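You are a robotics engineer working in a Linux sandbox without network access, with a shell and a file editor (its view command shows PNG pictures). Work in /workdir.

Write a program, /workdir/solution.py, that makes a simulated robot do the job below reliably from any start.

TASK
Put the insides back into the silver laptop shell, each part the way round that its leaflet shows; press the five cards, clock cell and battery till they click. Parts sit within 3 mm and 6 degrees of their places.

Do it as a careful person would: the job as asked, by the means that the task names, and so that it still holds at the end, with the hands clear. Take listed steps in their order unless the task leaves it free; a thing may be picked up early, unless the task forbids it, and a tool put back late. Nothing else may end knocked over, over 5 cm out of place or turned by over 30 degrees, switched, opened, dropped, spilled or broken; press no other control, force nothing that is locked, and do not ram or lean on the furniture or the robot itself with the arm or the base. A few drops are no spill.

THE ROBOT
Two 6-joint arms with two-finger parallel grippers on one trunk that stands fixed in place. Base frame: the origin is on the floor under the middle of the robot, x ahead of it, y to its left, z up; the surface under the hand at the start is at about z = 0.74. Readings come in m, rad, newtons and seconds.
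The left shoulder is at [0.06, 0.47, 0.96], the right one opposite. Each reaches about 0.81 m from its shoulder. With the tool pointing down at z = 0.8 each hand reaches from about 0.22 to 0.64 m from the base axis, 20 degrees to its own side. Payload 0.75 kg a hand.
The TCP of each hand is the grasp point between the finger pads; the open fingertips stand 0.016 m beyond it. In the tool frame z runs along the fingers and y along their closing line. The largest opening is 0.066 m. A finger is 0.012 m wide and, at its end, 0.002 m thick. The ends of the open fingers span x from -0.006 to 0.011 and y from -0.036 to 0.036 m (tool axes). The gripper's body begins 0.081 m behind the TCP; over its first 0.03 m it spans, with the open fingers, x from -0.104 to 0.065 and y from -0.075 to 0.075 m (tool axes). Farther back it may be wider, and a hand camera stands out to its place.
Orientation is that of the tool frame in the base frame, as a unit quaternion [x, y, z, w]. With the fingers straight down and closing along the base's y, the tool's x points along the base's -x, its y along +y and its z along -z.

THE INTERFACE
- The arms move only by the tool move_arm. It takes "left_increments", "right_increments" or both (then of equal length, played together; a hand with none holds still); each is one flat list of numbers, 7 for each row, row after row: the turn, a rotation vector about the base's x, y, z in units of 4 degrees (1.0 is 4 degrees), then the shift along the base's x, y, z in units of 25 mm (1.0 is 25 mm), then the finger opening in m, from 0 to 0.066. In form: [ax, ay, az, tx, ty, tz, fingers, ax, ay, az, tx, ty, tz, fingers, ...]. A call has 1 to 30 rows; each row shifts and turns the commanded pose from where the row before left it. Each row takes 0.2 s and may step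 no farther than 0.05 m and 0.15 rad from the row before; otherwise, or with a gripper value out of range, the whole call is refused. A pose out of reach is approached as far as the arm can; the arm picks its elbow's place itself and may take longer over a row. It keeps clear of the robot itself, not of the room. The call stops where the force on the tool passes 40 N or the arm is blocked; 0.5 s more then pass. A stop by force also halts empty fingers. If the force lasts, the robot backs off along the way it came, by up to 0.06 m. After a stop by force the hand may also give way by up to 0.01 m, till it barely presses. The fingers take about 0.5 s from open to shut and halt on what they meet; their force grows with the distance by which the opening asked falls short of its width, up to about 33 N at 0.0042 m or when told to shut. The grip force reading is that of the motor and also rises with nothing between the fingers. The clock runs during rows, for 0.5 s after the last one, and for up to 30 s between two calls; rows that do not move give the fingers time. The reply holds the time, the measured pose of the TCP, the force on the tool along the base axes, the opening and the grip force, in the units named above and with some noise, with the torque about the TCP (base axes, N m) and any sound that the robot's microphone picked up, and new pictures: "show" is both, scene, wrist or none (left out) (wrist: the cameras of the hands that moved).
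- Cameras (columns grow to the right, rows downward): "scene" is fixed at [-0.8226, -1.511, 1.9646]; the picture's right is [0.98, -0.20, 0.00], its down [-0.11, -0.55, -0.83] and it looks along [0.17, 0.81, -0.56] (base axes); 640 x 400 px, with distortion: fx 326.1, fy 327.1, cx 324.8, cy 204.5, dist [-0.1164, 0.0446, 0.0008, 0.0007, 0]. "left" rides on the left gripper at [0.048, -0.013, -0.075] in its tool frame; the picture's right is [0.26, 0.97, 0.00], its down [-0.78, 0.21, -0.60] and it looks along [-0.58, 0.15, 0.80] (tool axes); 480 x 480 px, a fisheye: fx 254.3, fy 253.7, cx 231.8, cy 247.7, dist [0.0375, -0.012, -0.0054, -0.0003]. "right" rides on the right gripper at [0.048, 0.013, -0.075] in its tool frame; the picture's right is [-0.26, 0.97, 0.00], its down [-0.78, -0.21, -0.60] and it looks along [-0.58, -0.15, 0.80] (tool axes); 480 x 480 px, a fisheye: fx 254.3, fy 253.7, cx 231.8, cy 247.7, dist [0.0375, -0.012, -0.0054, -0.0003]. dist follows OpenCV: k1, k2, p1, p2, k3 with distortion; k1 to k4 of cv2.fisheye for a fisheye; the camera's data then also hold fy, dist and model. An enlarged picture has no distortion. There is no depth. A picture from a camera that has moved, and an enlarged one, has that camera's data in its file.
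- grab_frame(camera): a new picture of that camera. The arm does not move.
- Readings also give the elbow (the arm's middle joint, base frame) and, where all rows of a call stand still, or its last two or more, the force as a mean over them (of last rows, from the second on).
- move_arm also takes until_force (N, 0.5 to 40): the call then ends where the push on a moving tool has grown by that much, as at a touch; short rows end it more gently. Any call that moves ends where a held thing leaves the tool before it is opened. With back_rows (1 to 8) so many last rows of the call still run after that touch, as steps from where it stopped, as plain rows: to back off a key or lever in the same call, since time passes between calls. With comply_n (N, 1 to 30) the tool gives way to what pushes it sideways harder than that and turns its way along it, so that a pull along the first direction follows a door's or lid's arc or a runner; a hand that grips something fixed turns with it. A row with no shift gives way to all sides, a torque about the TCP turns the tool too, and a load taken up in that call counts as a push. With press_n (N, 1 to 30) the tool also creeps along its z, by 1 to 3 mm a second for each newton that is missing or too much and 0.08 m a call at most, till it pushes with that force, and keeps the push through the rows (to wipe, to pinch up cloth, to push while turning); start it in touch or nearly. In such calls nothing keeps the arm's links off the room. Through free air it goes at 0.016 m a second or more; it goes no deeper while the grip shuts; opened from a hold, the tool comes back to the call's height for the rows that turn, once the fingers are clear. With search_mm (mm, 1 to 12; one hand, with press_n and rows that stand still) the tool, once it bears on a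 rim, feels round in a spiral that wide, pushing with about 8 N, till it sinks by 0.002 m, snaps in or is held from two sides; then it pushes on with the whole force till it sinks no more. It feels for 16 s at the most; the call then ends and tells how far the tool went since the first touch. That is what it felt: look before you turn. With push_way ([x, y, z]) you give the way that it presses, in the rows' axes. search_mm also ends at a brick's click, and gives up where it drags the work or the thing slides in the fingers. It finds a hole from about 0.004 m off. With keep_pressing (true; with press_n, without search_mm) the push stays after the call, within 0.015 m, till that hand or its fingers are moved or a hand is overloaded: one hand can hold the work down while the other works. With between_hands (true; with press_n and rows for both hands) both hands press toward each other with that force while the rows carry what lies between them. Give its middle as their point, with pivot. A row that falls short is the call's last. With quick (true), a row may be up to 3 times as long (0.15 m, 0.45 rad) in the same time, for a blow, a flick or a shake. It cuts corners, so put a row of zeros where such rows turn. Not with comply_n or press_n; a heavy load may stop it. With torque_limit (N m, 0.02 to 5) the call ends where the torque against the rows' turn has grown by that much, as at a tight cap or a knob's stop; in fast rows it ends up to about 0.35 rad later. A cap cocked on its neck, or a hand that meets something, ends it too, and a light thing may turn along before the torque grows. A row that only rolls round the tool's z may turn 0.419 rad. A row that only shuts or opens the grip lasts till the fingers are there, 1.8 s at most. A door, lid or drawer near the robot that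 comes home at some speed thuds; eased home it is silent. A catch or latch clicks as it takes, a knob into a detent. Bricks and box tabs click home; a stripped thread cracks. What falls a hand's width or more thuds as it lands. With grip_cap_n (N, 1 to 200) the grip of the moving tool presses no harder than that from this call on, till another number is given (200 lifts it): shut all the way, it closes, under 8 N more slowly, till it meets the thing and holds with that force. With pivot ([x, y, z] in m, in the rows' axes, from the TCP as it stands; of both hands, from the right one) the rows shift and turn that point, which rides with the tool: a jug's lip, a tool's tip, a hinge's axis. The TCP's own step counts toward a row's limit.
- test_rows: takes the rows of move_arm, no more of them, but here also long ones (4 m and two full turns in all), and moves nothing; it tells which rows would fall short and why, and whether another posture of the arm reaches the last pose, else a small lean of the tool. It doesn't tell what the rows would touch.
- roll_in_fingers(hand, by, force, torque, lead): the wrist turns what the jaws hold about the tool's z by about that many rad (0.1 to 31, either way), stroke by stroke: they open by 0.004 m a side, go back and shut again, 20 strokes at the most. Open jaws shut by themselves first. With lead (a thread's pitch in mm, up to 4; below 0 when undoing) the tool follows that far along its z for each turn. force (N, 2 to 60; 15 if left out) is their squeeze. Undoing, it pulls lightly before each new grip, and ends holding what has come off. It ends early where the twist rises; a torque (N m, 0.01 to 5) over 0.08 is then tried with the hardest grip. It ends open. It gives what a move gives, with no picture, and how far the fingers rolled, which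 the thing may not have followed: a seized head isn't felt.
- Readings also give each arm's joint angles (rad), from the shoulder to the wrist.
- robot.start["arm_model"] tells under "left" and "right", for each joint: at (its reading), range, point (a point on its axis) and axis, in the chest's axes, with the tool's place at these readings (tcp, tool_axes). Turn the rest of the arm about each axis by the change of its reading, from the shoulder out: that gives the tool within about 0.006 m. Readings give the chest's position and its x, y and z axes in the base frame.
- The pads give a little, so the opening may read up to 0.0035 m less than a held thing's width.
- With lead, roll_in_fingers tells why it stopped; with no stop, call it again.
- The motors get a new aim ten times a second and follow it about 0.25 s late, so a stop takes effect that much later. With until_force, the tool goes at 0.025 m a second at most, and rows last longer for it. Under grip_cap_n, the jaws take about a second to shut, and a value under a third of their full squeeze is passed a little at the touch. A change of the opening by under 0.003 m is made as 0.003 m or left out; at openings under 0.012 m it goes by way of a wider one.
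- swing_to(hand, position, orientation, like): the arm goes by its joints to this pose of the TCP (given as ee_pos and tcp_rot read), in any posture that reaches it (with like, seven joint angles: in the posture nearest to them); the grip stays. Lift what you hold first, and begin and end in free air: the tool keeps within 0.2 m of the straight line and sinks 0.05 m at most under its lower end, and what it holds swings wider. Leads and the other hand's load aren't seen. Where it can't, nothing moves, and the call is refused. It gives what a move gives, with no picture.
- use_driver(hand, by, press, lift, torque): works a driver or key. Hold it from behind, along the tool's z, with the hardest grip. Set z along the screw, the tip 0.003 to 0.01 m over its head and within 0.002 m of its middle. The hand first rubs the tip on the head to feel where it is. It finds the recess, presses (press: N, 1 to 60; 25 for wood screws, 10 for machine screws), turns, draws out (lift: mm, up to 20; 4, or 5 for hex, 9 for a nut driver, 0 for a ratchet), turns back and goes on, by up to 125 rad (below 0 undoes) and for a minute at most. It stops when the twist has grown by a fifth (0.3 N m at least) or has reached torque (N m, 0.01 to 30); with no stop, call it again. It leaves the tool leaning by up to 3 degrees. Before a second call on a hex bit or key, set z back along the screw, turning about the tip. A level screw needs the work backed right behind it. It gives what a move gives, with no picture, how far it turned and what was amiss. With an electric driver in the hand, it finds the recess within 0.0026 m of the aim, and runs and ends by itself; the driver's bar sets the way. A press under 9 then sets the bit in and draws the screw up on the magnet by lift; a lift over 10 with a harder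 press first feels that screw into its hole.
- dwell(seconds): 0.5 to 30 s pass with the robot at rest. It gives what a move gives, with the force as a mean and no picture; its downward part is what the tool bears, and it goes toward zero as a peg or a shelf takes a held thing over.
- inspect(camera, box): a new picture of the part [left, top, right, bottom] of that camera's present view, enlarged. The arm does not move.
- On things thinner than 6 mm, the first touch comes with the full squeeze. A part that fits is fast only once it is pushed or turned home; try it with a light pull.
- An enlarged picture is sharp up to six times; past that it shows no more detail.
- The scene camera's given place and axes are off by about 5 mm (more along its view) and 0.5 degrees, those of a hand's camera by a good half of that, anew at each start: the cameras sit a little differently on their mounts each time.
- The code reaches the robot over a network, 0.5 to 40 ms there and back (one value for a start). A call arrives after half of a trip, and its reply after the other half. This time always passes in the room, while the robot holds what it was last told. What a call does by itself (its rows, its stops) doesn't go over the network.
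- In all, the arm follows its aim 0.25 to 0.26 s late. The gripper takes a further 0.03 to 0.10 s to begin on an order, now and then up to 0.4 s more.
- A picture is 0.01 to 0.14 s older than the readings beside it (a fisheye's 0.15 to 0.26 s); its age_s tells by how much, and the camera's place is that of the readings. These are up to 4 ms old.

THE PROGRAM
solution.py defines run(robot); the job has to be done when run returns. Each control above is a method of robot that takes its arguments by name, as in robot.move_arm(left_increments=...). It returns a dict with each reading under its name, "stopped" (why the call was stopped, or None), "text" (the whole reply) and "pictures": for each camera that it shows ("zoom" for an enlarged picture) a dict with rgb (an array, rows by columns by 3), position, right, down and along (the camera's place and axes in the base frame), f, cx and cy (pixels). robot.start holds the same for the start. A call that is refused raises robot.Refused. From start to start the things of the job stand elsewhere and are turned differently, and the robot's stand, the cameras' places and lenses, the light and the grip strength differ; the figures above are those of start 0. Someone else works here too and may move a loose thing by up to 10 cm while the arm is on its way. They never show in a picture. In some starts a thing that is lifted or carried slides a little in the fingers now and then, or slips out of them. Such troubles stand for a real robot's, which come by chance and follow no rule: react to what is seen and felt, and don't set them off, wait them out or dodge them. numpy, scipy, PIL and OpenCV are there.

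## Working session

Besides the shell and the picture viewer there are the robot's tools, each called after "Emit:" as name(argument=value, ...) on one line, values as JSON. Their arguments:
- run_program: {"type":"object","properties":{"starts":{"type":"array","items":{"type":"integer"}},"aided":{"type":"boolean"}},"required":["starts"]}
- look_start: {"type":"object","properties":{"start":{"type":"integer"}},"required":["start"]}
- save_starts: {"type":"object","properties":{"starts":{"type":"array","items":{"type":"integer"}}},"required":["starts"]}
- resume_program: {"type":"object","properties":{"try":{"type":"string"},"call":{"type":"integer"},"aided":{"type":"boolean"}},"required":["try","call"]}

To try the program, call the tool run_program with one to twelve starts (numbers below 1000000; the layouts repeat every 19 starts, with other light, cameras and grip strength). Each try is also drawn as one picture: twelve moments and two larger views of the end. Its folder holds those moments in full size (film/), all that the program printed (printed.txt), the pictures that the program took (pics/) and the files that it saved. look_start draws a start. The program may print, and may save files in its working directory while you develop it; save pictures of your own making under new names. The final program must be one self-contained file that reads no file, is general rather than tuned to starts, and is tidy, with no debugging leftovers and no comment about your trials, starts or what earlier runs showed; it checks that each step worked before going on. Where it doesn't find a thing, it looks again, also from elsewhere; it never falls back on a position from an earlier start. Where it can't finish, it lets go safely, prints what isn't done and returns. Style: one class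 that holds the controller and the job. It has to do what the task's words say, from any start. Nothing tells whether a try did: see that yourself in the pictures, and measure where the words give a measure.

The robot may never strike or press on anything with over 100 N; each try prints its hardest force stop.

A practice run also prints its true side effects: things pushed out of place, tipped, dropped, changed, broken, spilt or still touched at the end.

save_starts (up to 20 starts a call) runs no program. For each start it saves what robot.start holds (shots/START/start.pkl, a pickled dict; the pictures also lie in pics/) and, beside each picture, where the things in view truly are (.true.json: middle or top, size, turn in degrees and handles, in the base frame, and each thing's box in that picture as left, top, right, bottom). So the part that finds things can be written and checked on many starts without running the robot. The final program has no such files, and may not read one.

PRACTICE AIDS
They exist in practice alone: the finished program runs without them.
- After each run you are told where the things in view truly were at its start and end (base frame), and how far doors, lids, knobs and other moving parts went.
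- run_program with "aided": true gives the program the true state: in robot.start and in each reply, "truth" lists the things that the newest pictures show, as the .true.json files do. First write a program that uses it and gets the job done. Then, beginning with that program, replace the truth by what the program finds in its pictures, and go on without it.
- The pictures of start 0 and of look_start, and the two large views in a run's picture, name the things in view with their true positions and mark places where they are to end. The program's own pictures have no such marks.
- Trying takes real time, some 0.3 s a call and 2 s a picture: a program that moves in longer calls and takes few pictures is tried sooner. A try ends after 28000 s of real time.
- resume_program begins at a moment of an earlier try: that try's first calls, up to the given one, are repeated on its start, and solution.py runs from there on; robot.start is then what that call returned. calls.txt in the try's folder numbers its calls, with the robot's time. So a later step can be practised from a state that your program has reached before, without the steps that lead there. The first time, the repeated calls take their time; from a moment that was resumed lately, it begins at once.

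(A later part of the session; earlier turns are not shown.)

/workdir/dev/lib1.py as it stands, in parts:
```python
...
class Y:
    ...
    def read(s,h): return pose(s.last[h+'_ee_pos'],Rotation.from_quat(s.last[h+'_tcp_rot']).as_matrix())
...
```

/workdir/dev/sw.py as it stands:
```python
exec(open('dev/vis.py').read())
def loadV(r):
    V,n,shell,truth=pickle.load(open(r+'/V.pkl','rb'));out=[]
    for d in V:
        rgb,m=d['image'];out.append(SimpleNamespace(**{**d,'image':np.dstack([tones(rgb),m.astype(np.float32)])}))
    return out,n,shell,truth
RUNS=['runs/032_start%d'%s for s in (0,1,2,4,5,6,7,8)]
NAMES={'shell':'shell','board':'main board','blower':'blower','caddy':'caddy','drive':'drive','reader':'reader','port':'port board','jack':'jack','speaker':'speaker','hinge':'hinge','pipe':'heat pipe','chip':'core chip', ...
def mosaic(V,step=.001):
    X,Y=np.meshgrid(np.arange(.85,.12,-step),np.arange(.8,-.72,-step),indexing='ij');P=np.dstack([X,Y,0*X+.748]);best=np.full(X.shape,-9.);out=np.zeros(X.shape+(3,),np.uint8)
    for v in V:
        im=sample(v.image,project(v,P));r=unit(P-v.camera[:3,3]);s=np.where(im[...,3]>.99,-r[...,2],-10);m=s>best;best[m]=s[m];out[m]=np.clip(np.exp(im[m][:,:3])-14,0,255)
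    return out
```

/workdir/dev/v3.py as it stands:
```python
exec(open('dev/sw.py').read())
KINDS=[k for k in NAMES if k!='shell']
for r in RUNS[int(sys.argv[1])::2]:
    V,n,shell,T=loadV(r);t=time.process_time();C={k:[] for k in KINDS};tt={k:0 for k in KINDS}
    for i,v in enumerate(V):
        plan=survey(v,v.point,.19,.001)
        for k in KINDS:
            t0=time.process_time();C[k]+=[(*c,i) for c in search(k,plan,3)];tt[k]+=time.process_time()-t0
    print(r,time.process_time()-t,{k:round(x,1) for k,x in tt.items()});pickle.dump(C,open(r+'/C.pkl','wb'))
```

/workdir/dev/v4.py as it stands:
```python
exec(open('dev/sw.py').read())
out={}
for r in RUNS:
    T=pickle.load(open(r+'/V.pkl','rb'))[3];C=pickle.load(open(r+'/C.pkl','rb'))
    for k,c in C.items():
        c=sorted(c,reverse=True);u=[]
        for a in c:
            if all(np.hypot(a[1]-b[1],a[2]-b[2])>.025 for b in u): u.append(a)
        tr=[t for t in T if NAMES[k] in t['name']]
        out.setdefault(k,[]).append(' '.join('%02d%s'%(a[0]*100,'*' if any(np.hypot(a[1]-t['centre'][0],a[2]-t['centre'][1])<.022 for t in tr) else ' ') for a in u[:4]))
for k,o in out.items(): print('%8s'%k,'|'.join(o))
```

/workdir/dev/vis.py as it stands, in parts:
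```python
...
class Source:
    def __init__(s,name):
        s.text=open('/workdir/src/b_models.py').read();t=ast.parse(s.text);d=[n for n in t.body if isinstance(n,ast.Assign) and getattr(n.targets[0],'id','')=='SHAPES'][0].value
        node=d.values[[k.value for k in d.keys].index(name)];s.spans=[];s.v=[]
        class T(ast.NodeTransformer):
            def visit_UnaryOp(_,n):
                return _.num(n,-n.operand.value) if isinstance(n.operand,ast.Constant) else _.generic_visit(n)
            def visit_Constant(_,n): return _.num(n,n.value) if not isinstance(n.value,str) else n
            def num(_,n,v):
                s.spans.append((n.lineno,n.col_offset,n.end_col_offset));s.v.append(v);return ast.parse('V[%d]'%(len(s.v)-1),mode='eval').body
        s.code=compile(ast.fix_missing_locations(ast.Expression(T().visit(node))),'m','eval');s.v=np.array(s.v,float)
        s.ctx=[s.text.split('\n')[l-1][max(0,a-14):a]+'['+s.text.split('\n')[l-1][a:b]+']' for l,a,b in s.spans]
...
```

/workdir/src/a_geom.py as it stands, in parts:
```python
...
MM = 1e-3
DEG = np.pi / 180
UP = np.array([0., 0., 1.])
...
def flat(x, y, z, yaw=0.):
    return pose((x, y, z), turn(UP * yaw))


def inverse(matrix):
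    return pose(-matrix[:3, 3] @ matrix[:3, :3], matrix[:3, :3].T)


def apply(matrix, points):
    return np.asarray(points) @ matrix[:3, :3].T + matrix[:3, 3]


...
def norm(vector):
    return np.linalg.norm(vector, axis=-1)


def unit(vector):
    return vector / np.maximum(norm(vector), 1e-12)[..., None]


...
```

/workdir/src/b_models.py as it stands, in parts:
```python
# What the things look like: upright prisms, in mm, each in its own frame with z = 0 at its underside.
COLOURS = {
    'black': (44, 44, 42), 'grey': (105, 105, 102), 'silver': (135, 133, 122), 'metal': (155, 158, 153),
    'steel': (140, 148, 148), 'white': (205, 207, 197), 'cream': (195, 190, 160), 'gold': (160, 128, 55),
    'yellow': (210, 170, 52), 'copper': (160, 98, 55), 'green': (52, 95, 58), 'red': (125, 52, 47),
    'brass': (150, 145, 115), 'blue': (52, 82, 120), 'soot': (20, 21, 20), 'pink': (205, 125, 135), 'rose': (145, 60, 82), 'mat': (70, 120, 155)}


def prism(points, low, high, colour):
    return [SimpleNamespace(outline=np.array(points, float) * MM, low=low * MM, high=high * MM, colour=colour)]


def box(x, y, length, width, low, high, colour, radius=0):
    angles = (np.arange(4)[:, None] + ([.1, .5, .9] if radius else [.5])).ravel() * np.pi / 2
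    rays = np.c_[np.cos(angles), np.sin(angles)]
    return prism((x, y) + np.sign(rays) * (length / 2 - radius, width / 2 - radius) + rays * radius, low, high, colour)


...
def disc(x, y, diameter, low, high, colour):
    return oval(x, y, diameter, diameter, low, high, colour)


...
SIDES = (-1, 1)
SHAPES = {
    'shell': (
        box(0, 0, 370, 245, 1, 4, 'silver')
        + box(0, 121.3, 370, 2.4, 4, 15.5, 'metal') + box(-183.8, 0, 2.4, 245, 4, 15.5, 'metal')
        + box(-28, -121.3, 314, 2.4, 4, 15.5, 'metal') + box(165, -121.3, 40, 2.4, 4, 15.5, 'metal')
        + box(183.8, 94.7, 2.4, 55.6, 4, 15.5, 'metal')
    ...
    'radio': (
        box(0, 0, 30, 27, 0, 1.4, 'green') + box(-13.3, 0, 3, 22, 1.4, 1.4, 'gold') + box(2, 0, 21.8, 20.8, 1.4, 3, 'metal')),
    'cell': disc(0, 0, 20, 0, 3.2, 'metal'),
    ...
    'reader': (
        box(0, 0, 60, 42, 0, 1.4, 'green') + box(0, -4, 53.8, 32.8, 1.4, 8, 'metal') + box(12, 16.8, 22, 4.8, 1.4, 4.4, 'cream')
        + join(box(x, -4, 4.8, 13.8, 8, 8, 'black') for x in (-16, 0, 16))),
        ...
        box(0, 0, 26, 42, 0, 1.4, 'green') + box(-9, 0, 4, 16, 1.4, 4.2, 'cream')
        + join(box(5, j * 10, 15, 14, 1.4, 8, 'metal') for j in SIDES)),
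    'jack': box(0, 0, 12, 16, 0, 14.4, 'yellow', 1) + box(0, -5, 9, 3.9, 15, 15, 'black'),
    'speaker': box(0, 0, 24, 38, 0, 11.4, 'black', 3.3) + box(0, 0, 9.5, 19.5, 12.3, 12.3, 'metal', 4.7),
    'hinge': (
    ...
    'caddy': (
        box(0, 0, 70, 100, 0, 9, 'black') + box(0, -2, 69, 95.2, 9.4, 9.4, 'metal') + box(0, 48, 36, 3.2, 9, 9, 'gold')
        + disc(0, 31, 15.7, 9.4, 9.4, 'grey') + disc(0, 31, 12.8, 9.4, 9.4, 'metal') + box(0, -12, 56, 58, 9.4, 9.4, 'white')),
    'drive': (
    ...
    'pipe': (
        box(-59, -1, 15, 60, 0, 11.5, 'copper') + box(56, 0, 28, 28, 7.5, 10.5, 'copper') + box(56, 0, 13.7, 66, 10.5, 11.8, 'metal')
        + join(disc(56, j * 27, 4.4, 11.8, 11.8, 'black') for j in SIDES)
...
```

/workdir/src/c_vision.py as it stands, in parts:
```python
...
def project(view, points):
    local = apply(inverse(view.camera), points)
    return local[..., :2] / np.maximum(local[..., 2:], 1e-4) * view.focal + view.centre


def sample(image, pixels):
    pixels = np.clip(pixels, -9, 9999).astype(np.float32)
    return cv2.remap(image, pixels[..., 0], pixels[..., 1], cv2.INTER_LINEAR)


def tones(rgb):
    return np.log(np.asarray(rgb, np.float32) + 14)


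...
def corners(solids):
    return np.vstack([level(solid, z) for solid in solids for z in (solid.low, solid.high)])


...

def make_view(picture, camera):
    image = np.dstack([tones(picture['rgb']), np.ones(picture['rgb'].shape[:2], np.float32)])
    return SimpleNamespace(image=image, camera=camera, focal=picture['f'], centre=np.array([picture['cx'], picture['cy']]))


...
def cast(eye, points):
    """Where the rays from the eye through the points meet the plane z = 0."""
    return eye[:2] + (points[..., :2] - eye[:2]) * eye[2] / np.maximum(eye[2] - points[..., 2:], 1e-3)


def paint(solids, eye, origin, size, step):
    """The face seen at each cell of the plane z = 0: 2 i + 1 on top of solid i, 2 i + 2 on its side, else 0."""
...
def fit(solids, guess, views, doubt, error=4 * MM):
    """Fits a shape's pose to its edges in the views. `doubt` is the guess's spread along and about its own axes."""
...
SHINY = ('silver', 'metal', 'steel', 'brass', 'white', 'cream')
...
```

View /tmp/a.png

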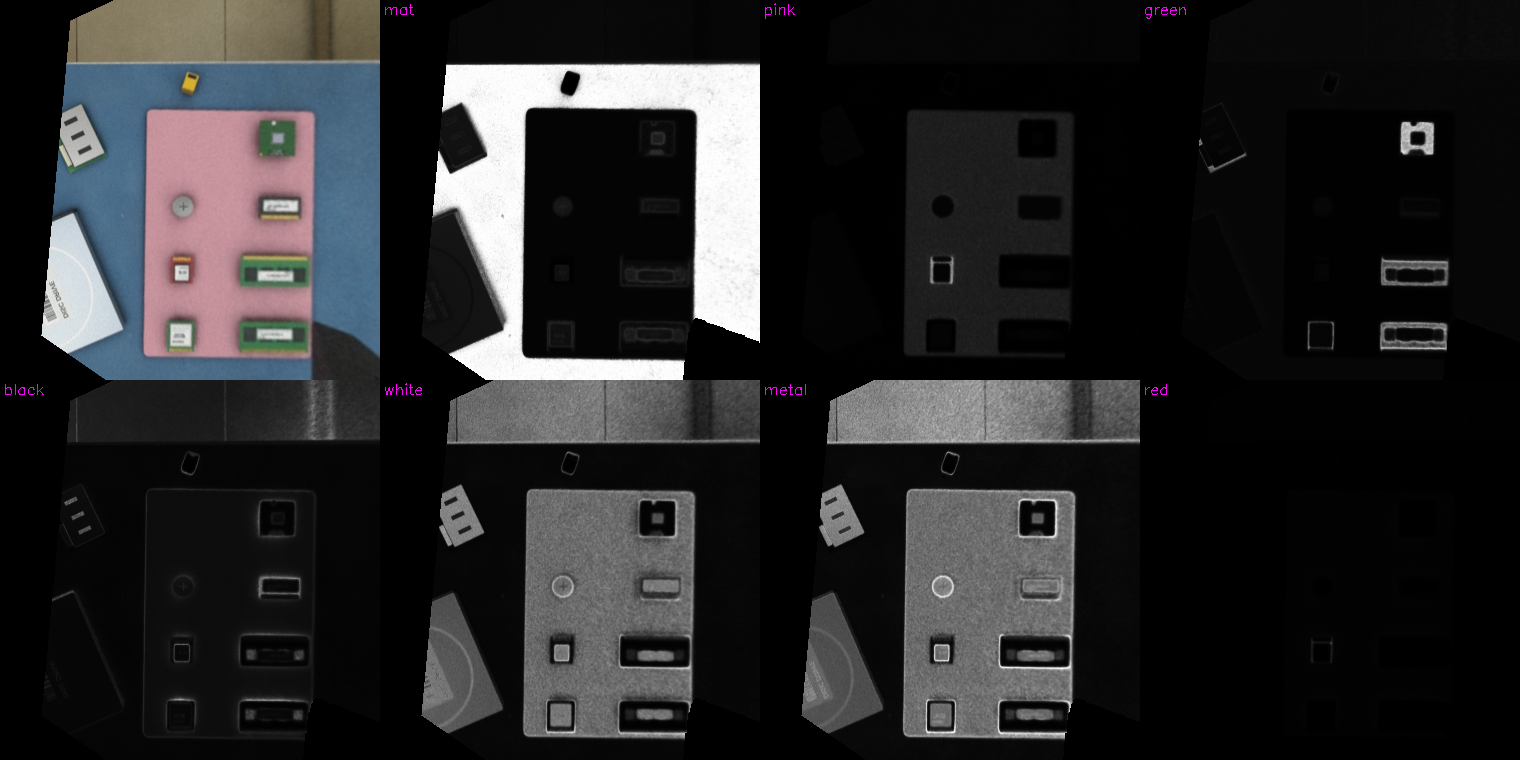

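```bash
cd /workdir; cat >> dev/sw.py <<'E'
REST={'chip':.0145,'memory':.0135,'storage':.0135,'modem':.0135,'radio':.0135,'cell':.0135}
def good_views(V,p,n=3):
    o=[]
    for v in V:
        u=project(v,p)
        if np.all(np.abs(u-240)<215) and v.image[int(u[1]),int(u[0]),3]>.5: o.append((unit(p-v.camera[:3,3])[2],v))
    return [v for _,v in sorted(o,key=lambda a:a[0])[:n]]
E
cat > dev/v6.py <<'E'
exec(open('dev/sw.py').read())
for r in RUNS[int(sys.argv[1])::2]:
    V,n,shell,T=loadV(r);L=[];seen=set()
    st=[t for t in T if 'shell' in t['name']][0];W=shell@inverse(flat(*st['centre'][:2],.74,st['yaw']*DEG))
    G=[]
    for t in T:
        k=[k for k,nm in NAMES.items() if nm in t['name']][0]
        if k in('shell','memory','storage'): continue
        P=W@flat(*t['centre'][:2],(t['foot_top_z'][0] if k=='pipe' else .74)+REST.get(k,0),t['yaw']*DEG);G.append((k,P,t['name']))
        if k=='chip':
            for kk,x,y in(('storage',.004,.069),('memory',0,.133),('memory',0,.197),('radio',-.09,.196),('modem',-.091,.133),('cell',-.092,.07)): G.append((kk,P@flat(x,y,-.001,np.pi/2),kk))
    for k,P,nm in G:
        vs=good_views(V,P[:3,3]);tl=.1 if k=='pipe' else .01
        F=[fit(SHAPES[k],P@flat(0,0,0,h),vs,[.005,.005,.003,tl,tl,.1],.006) for h in((0,np.pi) if k in REST and k not in('chip','cell') or k=='hinge' else (0,))]
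        i=np.argmax([f.quality for f in F]);f=F[i];L.append((k,f.pose,f.quality,nm))
        print(k[:4]+('' if k!='hinge' else nm[0]+str(i))+'%02d'%(f.quality*100),end=' ')
    print();pickle.dump(L,open(r+'/L.pkl','wb'))
E
(OMP_NUM_THREADS=1 python3 dev/v6.py 0 > /tmp/o0 & OMP_NUM_THREADS=1 python3 dev/v6.py 1 >/tmp/o1; wait); cat /tmp/o0 /tmp/o1
cat > dev/v7.py <<'E'
exec(open('dev/sw.py').read())
A=np.float32([[1 / 3, 1, 0], [1 / 3, -1, -1], [1 / 3, 0, 1]]);C={};M=[]
for r in RUNS:
    V,n,shell,T=loadV(r);L=pickle.load(open(r+'/L.pkl','rb'))+[('shell',shell,1,'')]
    for v in V:
        red,green,blue=np.moveaxis(v.image[...,:3],2,0);mat=(v.image[...,3]>.5)&(blue-red>.25)&(green-red>.12)&(green>3.9);v.mat=np.median(v.image[mat][:,:3],0);M.append(v.mat)
        pk=(red-green>.2)&(blue-green>-.02)&(green>4.5)&(v.image[...,3]>.5)
        if pk.sum()>3000: C.setdefault(('pink',''),[]).append(np.median(v.image[pk][:,:3],0)-v.mat)
    for k,P,q,nm in L:
        for v in good_views(V,P[:3,3],2) if q>.45 else []:
            solids=SHAPES[k];eye=apply(inverse(P),v.camera[:3,3]);c=cast(eye,corners(solids));o=c.min(0);st=.0006;f=paint(solids,eye,o,np.ptp(c,axis=0),st)
            names=np.array(['']+[s.colour if i<0 else '' for s in solids for i in SIDES])[f];g=np.dstack(np.meshgrid(np.arange(f.shape[1]),np.arange(f.shape[0]))+(0*f,))*st+np.r_[o,0]
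            im=sample(v.image,project(v,apply(P,g)))
            for nme in set(names.flat)-{''}:
                m=(cv2.erode(np.uint8(names==nme),np.ones((4,4)))>0)&(im[...,3]>.99)
                if m.sum()>10: C.setdefault((str(nme),k),[]).append(np.median(im[m][:,:3],0)-v.mat)
m=np.median(M,0);print('mat',np.exp(m)-14,np.std(np.array(M)@A,0))
for k,c in sorted(C.items()): c=np.array(c);print('%-7s%-8s'%k,len(c),(np.exp(np.median(c,0)+m)-14).astype(int),COLOURS[k[0]],(c@A).std(0))
E
python3 dev/v7.py
```

```text
boar89 blow99 cadd67 driv86 read94 port87 jack95 spea97 hingl194 spea99 hingr089 pipe77 chip75 stor82 memo87 memo84 radi85 mode80 cell85 batt83 
boar91 blow93 cadd85 driv97 read99 port84 jack98 spea97 hingl180 spea100 hingr075 pipe67 chip80 stor94 memo89 memo86 radi92 mode94 cell63 batt86 
boar89 blow99 cadd84 driv99 read99 port82 jack92 spea94 hingl192 spea98 hingr089 pipe72 chip75 stor99 memo93 memo73 radi74 mode92 cell85 batt85 
boar90 blow96 cadd85 driv95 read98 port97 jack99 spea89 spea97 hingr093 pipe66 chip82 stor99 memo85 memo82 radi94 mode92 cell57 batt88 hingl188 
boar89 blow99 cadd87 driv98 read99 port97 jack87 spea99 hingl183 spea99 hingr088 pipe71 chip70 stor92 memo91 memo86 radi90 mode91 cell72 batt82 
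boar86 blow97 cadd81 driv95 read94 port95 spea99 hingl192 spea80 hingr093 pipe85 chip64 stor99 memo90 memo83 radi90 mode92 cell54 batt84 jack85 
boar75 blow99 cadd73 driv89 read96 port86 jack92 spea97 hingl154 spea100 hingr089 pipe71 chip74 stor88 memo94 memo79 radi93 mode88 cell100 batt72 
boar89 blow99 driv91 read94 port97 jack94 spea84 spea100 hingr087 pipe73 chip82 stor96 memo95 memo77 radi90 mode92 cell88 batt56 hingl194 cadd90 
mat [ 82.  115.5 142. ] [0.12 0.03 0.04]
black  battery  16 [43 42 40] (44, 44, 42) [0.08 0.02 0.02]
black  blower   16 [54 54 54] (44, 44, 42) [0.11 0.01 0.01]
black  board    16 [68 69 67] (44, 44, 42) [0.08 0.01 0.02]
black  caddy    16 [55 56 56] (44, 44, 42) [0.23 0.04 0.04]
black  chip     16 [84 96 89] (44, 44, 42) [0.06 0.03 0.02]
black  drive    14 [43 48 52] (44, 44, 42) [0.2  0.06 0.05]
black  hinge    31 [52 61 68] (44, 44, 42) [0.29 0.07 0.09]
black  jack     15 [68 56 30] (44, 44, 42) [0.26 0.05 0.27]
black  memory   32 [67 71 66] (44, 44, 42) [0.06 0.02 0.02]
black  modem    2 [107  71  69] (44, 44, 42) [0.14 0.09 0.01]
black  pipe     16 [74 70 72] (44, 44, 42) [0.36 0.17 0.05]
black  reader   16 [64 63 62] (44, 44, 42) [0.09 0.01 0.02]
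black  shell    16 [63 62 61] (44, 44, 42) [0.11 0.01 0.01]
black  speaker  31 [56 57 58] (44, 44, 42) [0.06 0.01 0.01]
black  storage  15 [67 64 62] (44, 44, 42) [0.1  0.05 0.03]
blue   board    16 [ 75 106 146] (52, 82, 120) [0.12 0.06 0.04]
brass  hinge    31 [160 156 132] (150, 145, 115) [0.18 0.02 0.07]
copper pipe     16 [165 101  60] (160, 98, 55) [0.18 0.04 0.06]
cream  board    16 [228 224 197] (195, 190, 160) [0.06 0.02 0.06]
cream  port     15 [227 223 201] (195, 190, 160) [0.13 0.04 0.04]
cream  reader   16 [217 211 189] (195, 190, 160) [0.12 0.05 0.03]
gold   board    15 [236 219 199] (160, 128, 55) [0.16 0.06 0.24]
gold   caddy    16 [181 163 101] (160, 128, 55) [0.3  0.07 0.21]
gold   memory   32 [172 159  92] (160, 128, 55) [0.08 0.03 0.06]
gold   modem    16 [206 150  91] (160, 128, 55) [0.11 0.04 0.04]
gold   radio    16 [171 159  96] (160, 128, 55) [0.13 0.04 0.06]
gold   shell    16 [167 146  92] (160, 128, 55) [0.18 0.04 0.11]
gold   storage  15 [170 141  85] (160, 128, 55) [0.08 0.02 0.06]
green  chip     16 [ 59 100  61] (52, 95, 58) [0.05 0.03 0.03]
green  memory   32 [ 77 131  88] (52, 95, 58) [0.05 0.04 0.03]
green  port     15 [ 73 116  89] (52, 95, 58) [0.14 0.09 0.08]
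green  radio    16 [101 122 101] (52, 95, 58) [0.12 0.16 0.08]
green  reader   16 [ 69 113  85] (52, 95, 58) [0.11 0.08 0.06]
grey   board    15 [127 124 121] (105, 105, 102) [0.05 0.01 0.03]
grey   chip     16 [129 129 131] (105, 105, 102) [0.16 0.01 0.03]
metal  caddy    16 [218 216 222] (155, 158, 153) [0.13 0.02 0.04]
metal  cell     16 [183 180 169] (155, 158, 153) [0.17 0.02 0.03]
metal  pipe     16 [167 173 173] (155, 158, 153) [0.18 0.02 0.03]
metal  port     15 [215 213 207] (155, 158, 153) [0.07 0.01 0.02]
metal  radio    16 [224 221 218] (155, 158, 153) [0.05 0.01 0.02]
metal  reader   16 [206 202 195] (155, 158, 153) [0.1  0.01 0.02]
metal  shell    16 [155 162 165] (155, 158, 153) [0.17 0.05 0.05]
metal  speaker  31 [201 195 187] (155, 158, 153) [0.15 0.02 0.07]
pink            96 [209 154 161] (205, 125, 135) [0.08 0.08 0.04]
red    modem    16 [155  85  83] (125, 52, 47) [0.08 0.08 0.02]
rose   board    16 [161  71  92] (145, 60, 82) [0.14 0.1  0.04]
silver shell    16 [159 155 148] (135, 133, 122) [0.06 0.01 0.01]
soot   board    16 [27 27 26] (20, 21, 20) [0.26 0.01 0.03]
steel  drive    15 [168 171 174] (140, 148, 148) [0.14 0.01 0.01]
steel  hinge    29 [152 156 157] (140, 148, 148) [0.15 0.01 0.03]
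white  battery  16 [218 218 216] (205, 207, 197) [0.05 0.01 0.01]
white  blower   16 [222 222 222] (205, 207, 197) [0.06 0.02 0.02]
white  board    16 [228 227 212] (205, 207, 197) [0.08 0.02 0.05]
white  caddy    16 [238 236 228] (205, 207, 197) [0.06 0.02 0.03]
white  chip     1 [193 203 186] (205, 207, 197) [0. 0. 0.]
white  drive    15 [240 241 239] (205, 207, 197) [0.06 0.01 0.02]
white  memory   32 [221 220 215] (205, 207, 197) [0.04 0.01 0.02]
white  modem    16 [225 222 218] (205, 207, 197) [0.04 0.01 0.02]
white  storage  15 [225 220 218] (205, 207, 197) [0.04 0.02 0.02]
yellow battery  16 [236 195  50] (210, 170, 52) [0.28 0.09 0.41]
yellow blower   16 [228 199  97] (210, 170, 52) [0.06 0.05 0.11]
yellow jack     15 [233 190  59] (210, 170, 52) [0.07 0.04 0.13]
```

```bash
cd /workdir; python3 - <<'E'
import re
s=open('src/b_models.py').read()
a=s.index('COLOURS = {');b=s.index('def prism')
s=s[:a]+'''COLOURS = {
    'soot': (27, 27, 26), 'black': (58, 58, 57), 'grey': (127, 125, 123), 'silver': (159, 155, 148), 'steel': (162, 167, 169),
    'metal': (182, 181, 174), 'chrome': (211, 208, 203), 'white': (228, 227, 223), 'cream': (224, 220, 196),
    'brass': (160, 156, 132), 'gold': (175, 150, 85), 'yellow': (232, 193, 62), 'copper': (165, 101, 60), 'red': (152, 78, 75),
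    'rose': (161, 71, 92), 'pink': (209, 154, 161), 'green': (68, 115, 76), 'blue': (70, 101, 142), 'mat': (82, 115, 142)}


'''+s[b:]
for k in("box(2, 0, 21.8, 20.8, 1.4, 3, ","box(0, -4, 53.8, 32.8, 1.4, 8, ","box(5, j * 10, 15, 14, 1.4, 8, ","box(0, 0, 9.5, 19.5, 12.3, 12.3, ","box(0, -2, 69, 95.2, 9.4, 9.4, ","disc(0, 31, 12.8, 9.4, 9.4, "):
    assert k+"'metal'" in s,k;s=s.replace(k+"'metal'",k+"'chrome'")
s=s.replace("box(56, 0, 13.7, 66, 10.5, 11.8, 'metal')","box(56, 0, 13.7, 66, 10.5, 11.8, 'steel')").replace("15.5, 'metal')","15.5, 'steel')")
open('src/b_models.py','w').write(s)
s=open('src/c_vision.py').read()
a=s.index("SHINY = ")
s=s[:a]+'''SHINY = ('silver', 'steel', 'metal', 'chrome', 'brass', 'black', 'soot')
HUES = np.float32([[1 / 3, 1, 0], [1 / 3, -1, -1], [1 / 3, 0, 1]])


def survey(view, centre, half, step):
    """The view on a level square round a point: how much each cell is like each colour, the light taken from the mat."""
    line = np.arange(-half, half, step)
    image = cv2.GaussianBlur(view.image, (0, 0), max(.3, .4 * step * view.focal / norm(view.camera[:3, 3] - centre)))
    image = sample(image, project(view, centre + np.dstack([*np.meshgrid(line, line), np.zeros((len(line), len(line)))])))
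    seen = image[..., 3] > .99
    features = (image[..., :3] - view.light) @ HUES
    likeness = {}
    for name, colour in COLOURS.items():
        hue = tones(colour) @ HUES
        apart = (features - hue) / np.float32([.3 if name in SHINY else .22, *(.06 + .12 * norm(hue[1:])) * np.array([1, 1.3])])
        likeness[name] = seen / (1 + np.square(apart).sum(2) / 5) ** 2
    likeness[''] = np.maximum(likeness['mat'], likeness['pink'])
    return SimpleNamespace(likeness=likeness, origin=centre - (half, half, 0), step=step)


@cache
def stencils(kind, step):
    """For each turn of a shape and each of its colours: plus where the colour should be, minus round about."""
    solids = SHAPES[kind]
    radius = norm(corners(solids)[:, :2]).max()
    cells = 2 * int(radius / step + 4.5) + 1
    middle = (4 * cells - 1) / 2
    faces = paint(solids, UP * 99, np.full(2, -middle * step / 4), np.full(2, cells * step), step / 4)[:4 * cells, :4 * cells]
    names = np.array([''] + [solid.colour for solid in solids for _ in SIDES])[faces]
    around = cv2.dilate(np.uint8(faces > 0), np.ones((25, 25))) > 0
    areas = {name: around & (names == name) for name in sorted(set(names.flat)) if (names == name).sum() > 16 * 14}
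    shares = np.sqrt([area.sum() for area in areas.values()])
    weights = np.dstack([area / area.sum() - .7 * (around & ~area) / (around & ~area).sum() for area in areas.values()])
    weights = 16 * weights.astype(np.float32)
    yaws = np.linspace(0, 360, 4 * int(radius / step * .7 + 1), endpoint=False) if kind != 'cell' else [0.]
    turned = [cv2.warpAffine(weights, cv2.getRotationMatrix2D((middle, middle), -yaw, 1), weights.shape[:2]) for yaw in yaws]
    turned = [cv2.split(cv2.resize(stencil, (cells, cells), interpolation=cv2.INTER_AREA)) for stencil in turned]
    return list(areas), shares / shares.sum(), np.radians(yaws), turned


def search(kind, plan, count=2):
    """The places in a survey that look most like a kind of thing, as (score, x, y, yaw)."""
    radius = norm(corners(SHAPES[kind])[:, :2]).max()
    shrink = max(1, int(np.sqrt(radius * .7 * MM) / 3.2 / plan.step + .5))
    step = plan.step * shrink
    names, shares, yaws, turned = stencils(kind, round(step, 5))
    size = len(plan.likeness['']) // shrink
    layers = [np.pad(cv2.resize(plan.likeness[name][:size * shrink, :size * shrink], (size, size), interpolation=cv2.INTER_AREA),
                     len(turned[0][0]) // 2) for name in names]
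    scores = np.array([sum(share * np.log(.08 + np.maximum(cv2.matchTemplate(layer, stencil, cv2.TM_CCORR), 0))
                           for layer, stencil, share in zip(layers, stencil_set, shares)) for stencil_set in turned])
    best, found = np.exp(scores.max(0)), []
    for _ in range(count):
        row, column = np.unravel_index(best.argmax(), best.shape)
        found.append((best[row, column], *(plan.origin[:2] + np.array([column, row]) * step + (step - plan.step) / 2),
                      yaws[scores[:, row, column].argmax()]))
        cv2.circle(best, (int(column), int(row)), int(radius / step * .7), -1, -1)
    return found
'''
s=s.replace('''def make_view(picture, camera):
    image = np.dstack([tones(picture['rgb']), np.ones(picture['rgb'].shape[:2], np.float32)])
    return SimpleNamespace(image=image, camera=camera, focal=picture['f'], centre=np.array([picture['cx'], picture['cy']]))
''','''def daylight(image, before):
    """How far the tones of the mat lie from its own colour; `before` where too little of it shows."""
    red, green, blue = np.moveaxis(image[::3, ::3, :3], 2, 0)
    mat = (blue - red > .25) & (green - red > .12) & (green > 4.3)
    return np.median(image[::3, ::3, :3][mat], 0) - tones(COLOURS['mat']) if mat.mean() > .15 else before


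def make_view(picture, camera, light):
    image = np.dstack([tones(picture['rgb']), np.ones(picture['rgb'].shape[:2], np.float32)])
    return SimpleNamespace(image=image, camera=camera, focal=picture['f'], centre=np.array([picture['cx'], picture['cy']]),
                           light=daylight(image, light))
''')
open('src/c_vision.py','w').write(s)
s=open('dev/sw.py').read()
s=s.replace("    return out,n,shell,truth","    l=0\n    for v in out: l=v.light=daylight(v.image,l)\n    return out,n,shell,truth")
open('dev/sw.py','w').write(s)
s=open('dev/v4.py').read()
s=s.replace("T=pickle.load(open(r+'/V.pkl','rb'))[3]","T=pickle.load(open(r+'/L.pkl','rb'))").replace("tr=[t for t in T if NAMES[k] in t['name']]","tr=[dict(centre=t[1][:3,3]) for t in T if t[0]==k]")
open('dev/v4.py','w').write(s)
E
(OMP_NUM_THREADS=1 python3 dev/v3.py 0 & OMP_NUM_THREADS=1 python3 dev/v3.py 1; wait) | tail -1; python3 dev/v4.py
```

```text
runs/032_start8 75.43648525100002 {'board': 5.1, 'blower': 1.5, 'caddy': 8.7, 'drive': 8.6, 'reader': 1.6, 'port': 6.1, 'jack': 1.5, 'speaker': 3.9, 'hinge': 5.8, 'pipe': 5.3, 'chip': 6.1, 'battery': 2.2, 'memory': 1.7, 'storage': 5.8, 'modem': 5.0, 'radio': 5.1, 'cell': 0.0}
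   board 57* 23  22  22 |59* 24  21  21 |56* 26  23  22 |57* 23  23  21 |55* 24  22  21 |53* 22  22  21 |56* 22  21  21 |58* 23  21  21 
  blower 67* 37  37  36 |62* 41  39  39 |64* 38  36  34 |53* 38  37  35 |64* 39  35  35 |61* 38  37  35 |66* 41  39  38 |55* 39  38  37 
   caddy 54* 35  34  33 |45* 35  34  33 |56* 36  36  34 |56* 37  34  34 |54* 35  35  33 |47* 34  34  33 |53* 37  37  33 |45* 37  36  36 
   drive 61* 39  35  31 |60* 36  34  33 |61* 44  32  30 |62* 37  34  34 |62* 38  34  31 |62* 41  39  34 |63* 36  32  31 |59* 37  36  35 
  reader 64* 33  31  31 |64* 33  32  32 |68* 35  32  32 |69* 34  32  32 |67* 34  32  32 |70* 32  32  31 |67* 32  32  32 |57* 33  32  32 
    port 71* 45  38  33 |65* 42  39  33 |61* 45  40  39 |64* 43  42  38 |65* 44  39  39 |47* 45  41  40 |64* 49  44  37 |66* 45  37  33 
    jack 45* 36  33  33 |46* 35  33  29 |42* 36  35  34 |41* 33  30  28 |42* 34  34  28 |43* 34  32  30 |40* 38  34  33 |46* 36  28  28 
 speaker 65* 54* 47  37 |65* 51* 47  35 |64* 51* 49  38 |66* 65* 47  38 |63* 63* 49  40 |70* 64* 49  38 |67* 56* 41  41 |70* 69* 45  41 
   hinge 62* 58* 37  37 |58* 56* 37  36 |60* 53* 39  38 |52* 44* 40  38 |52* 51* 41  39 |59* 54* 36  35 |55* 51* 40  38 |63* 53* 40  39 
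    pipe 61* 38  37  34 |66* 39  34  30 |64* 39  30  29 |65* 40  30  28 |61* 38  36  36 |65* 38  35  30 |70* 40  35  31 |62* 40  30  30 
    chip 55* 40  39  37 |56* 38  37  36 |56* 39  36  35 |55* 42  39  35 |53* 39  37  34 |56* 40  40  35 |53* 39  37  32 |56* 40  37  34 
 battery 65* 37  35  35 |75* 37  36  33 |62* 34  34  34 |61* 43  37  36 |63* 38  33  32 |65* 42  39  35 |60* 38  34  33 |66* 36  35  33 
  memory 65* 62* 32  30 |59* 56* 30  29 |65* 64* 31  30 |65* 64* 32  29 |59* 58* 30  30*|67* 60* 31  31 |59* 59* 30  29 |63* 63* 32  30 
 storage 63* 38  35  35 |67* 39  33  32 |66* 35  35  33 |58* 38  37  35 |59* 36  36  35 |66* 39  37  34 |59* 40  38  34 |65* 39  39  36 
   modem 59* 39  28  27 |48* 40  28  26 |50* 39  28  26 |49* 40  28  27 |49* 39  29  28 |53* 39  35  27 |51* 36  29  28 |52* 39  30  28 
   radio 61* 38  36  36 |53* 38  36  35 |60* 40  37  36 |56* 38  37  37 |53* 39  36  36 |59* 41  37  37 |56* 39  37  37 |56* 38  36  36 
    cell 66* 53  51  50 |72* 55  53  53 |74* 56  53  52 |72* 54  53  50 |73* 55  55  53 |74* 55  52  51 |77* 55  54  52 |73* 53  52  52 
```

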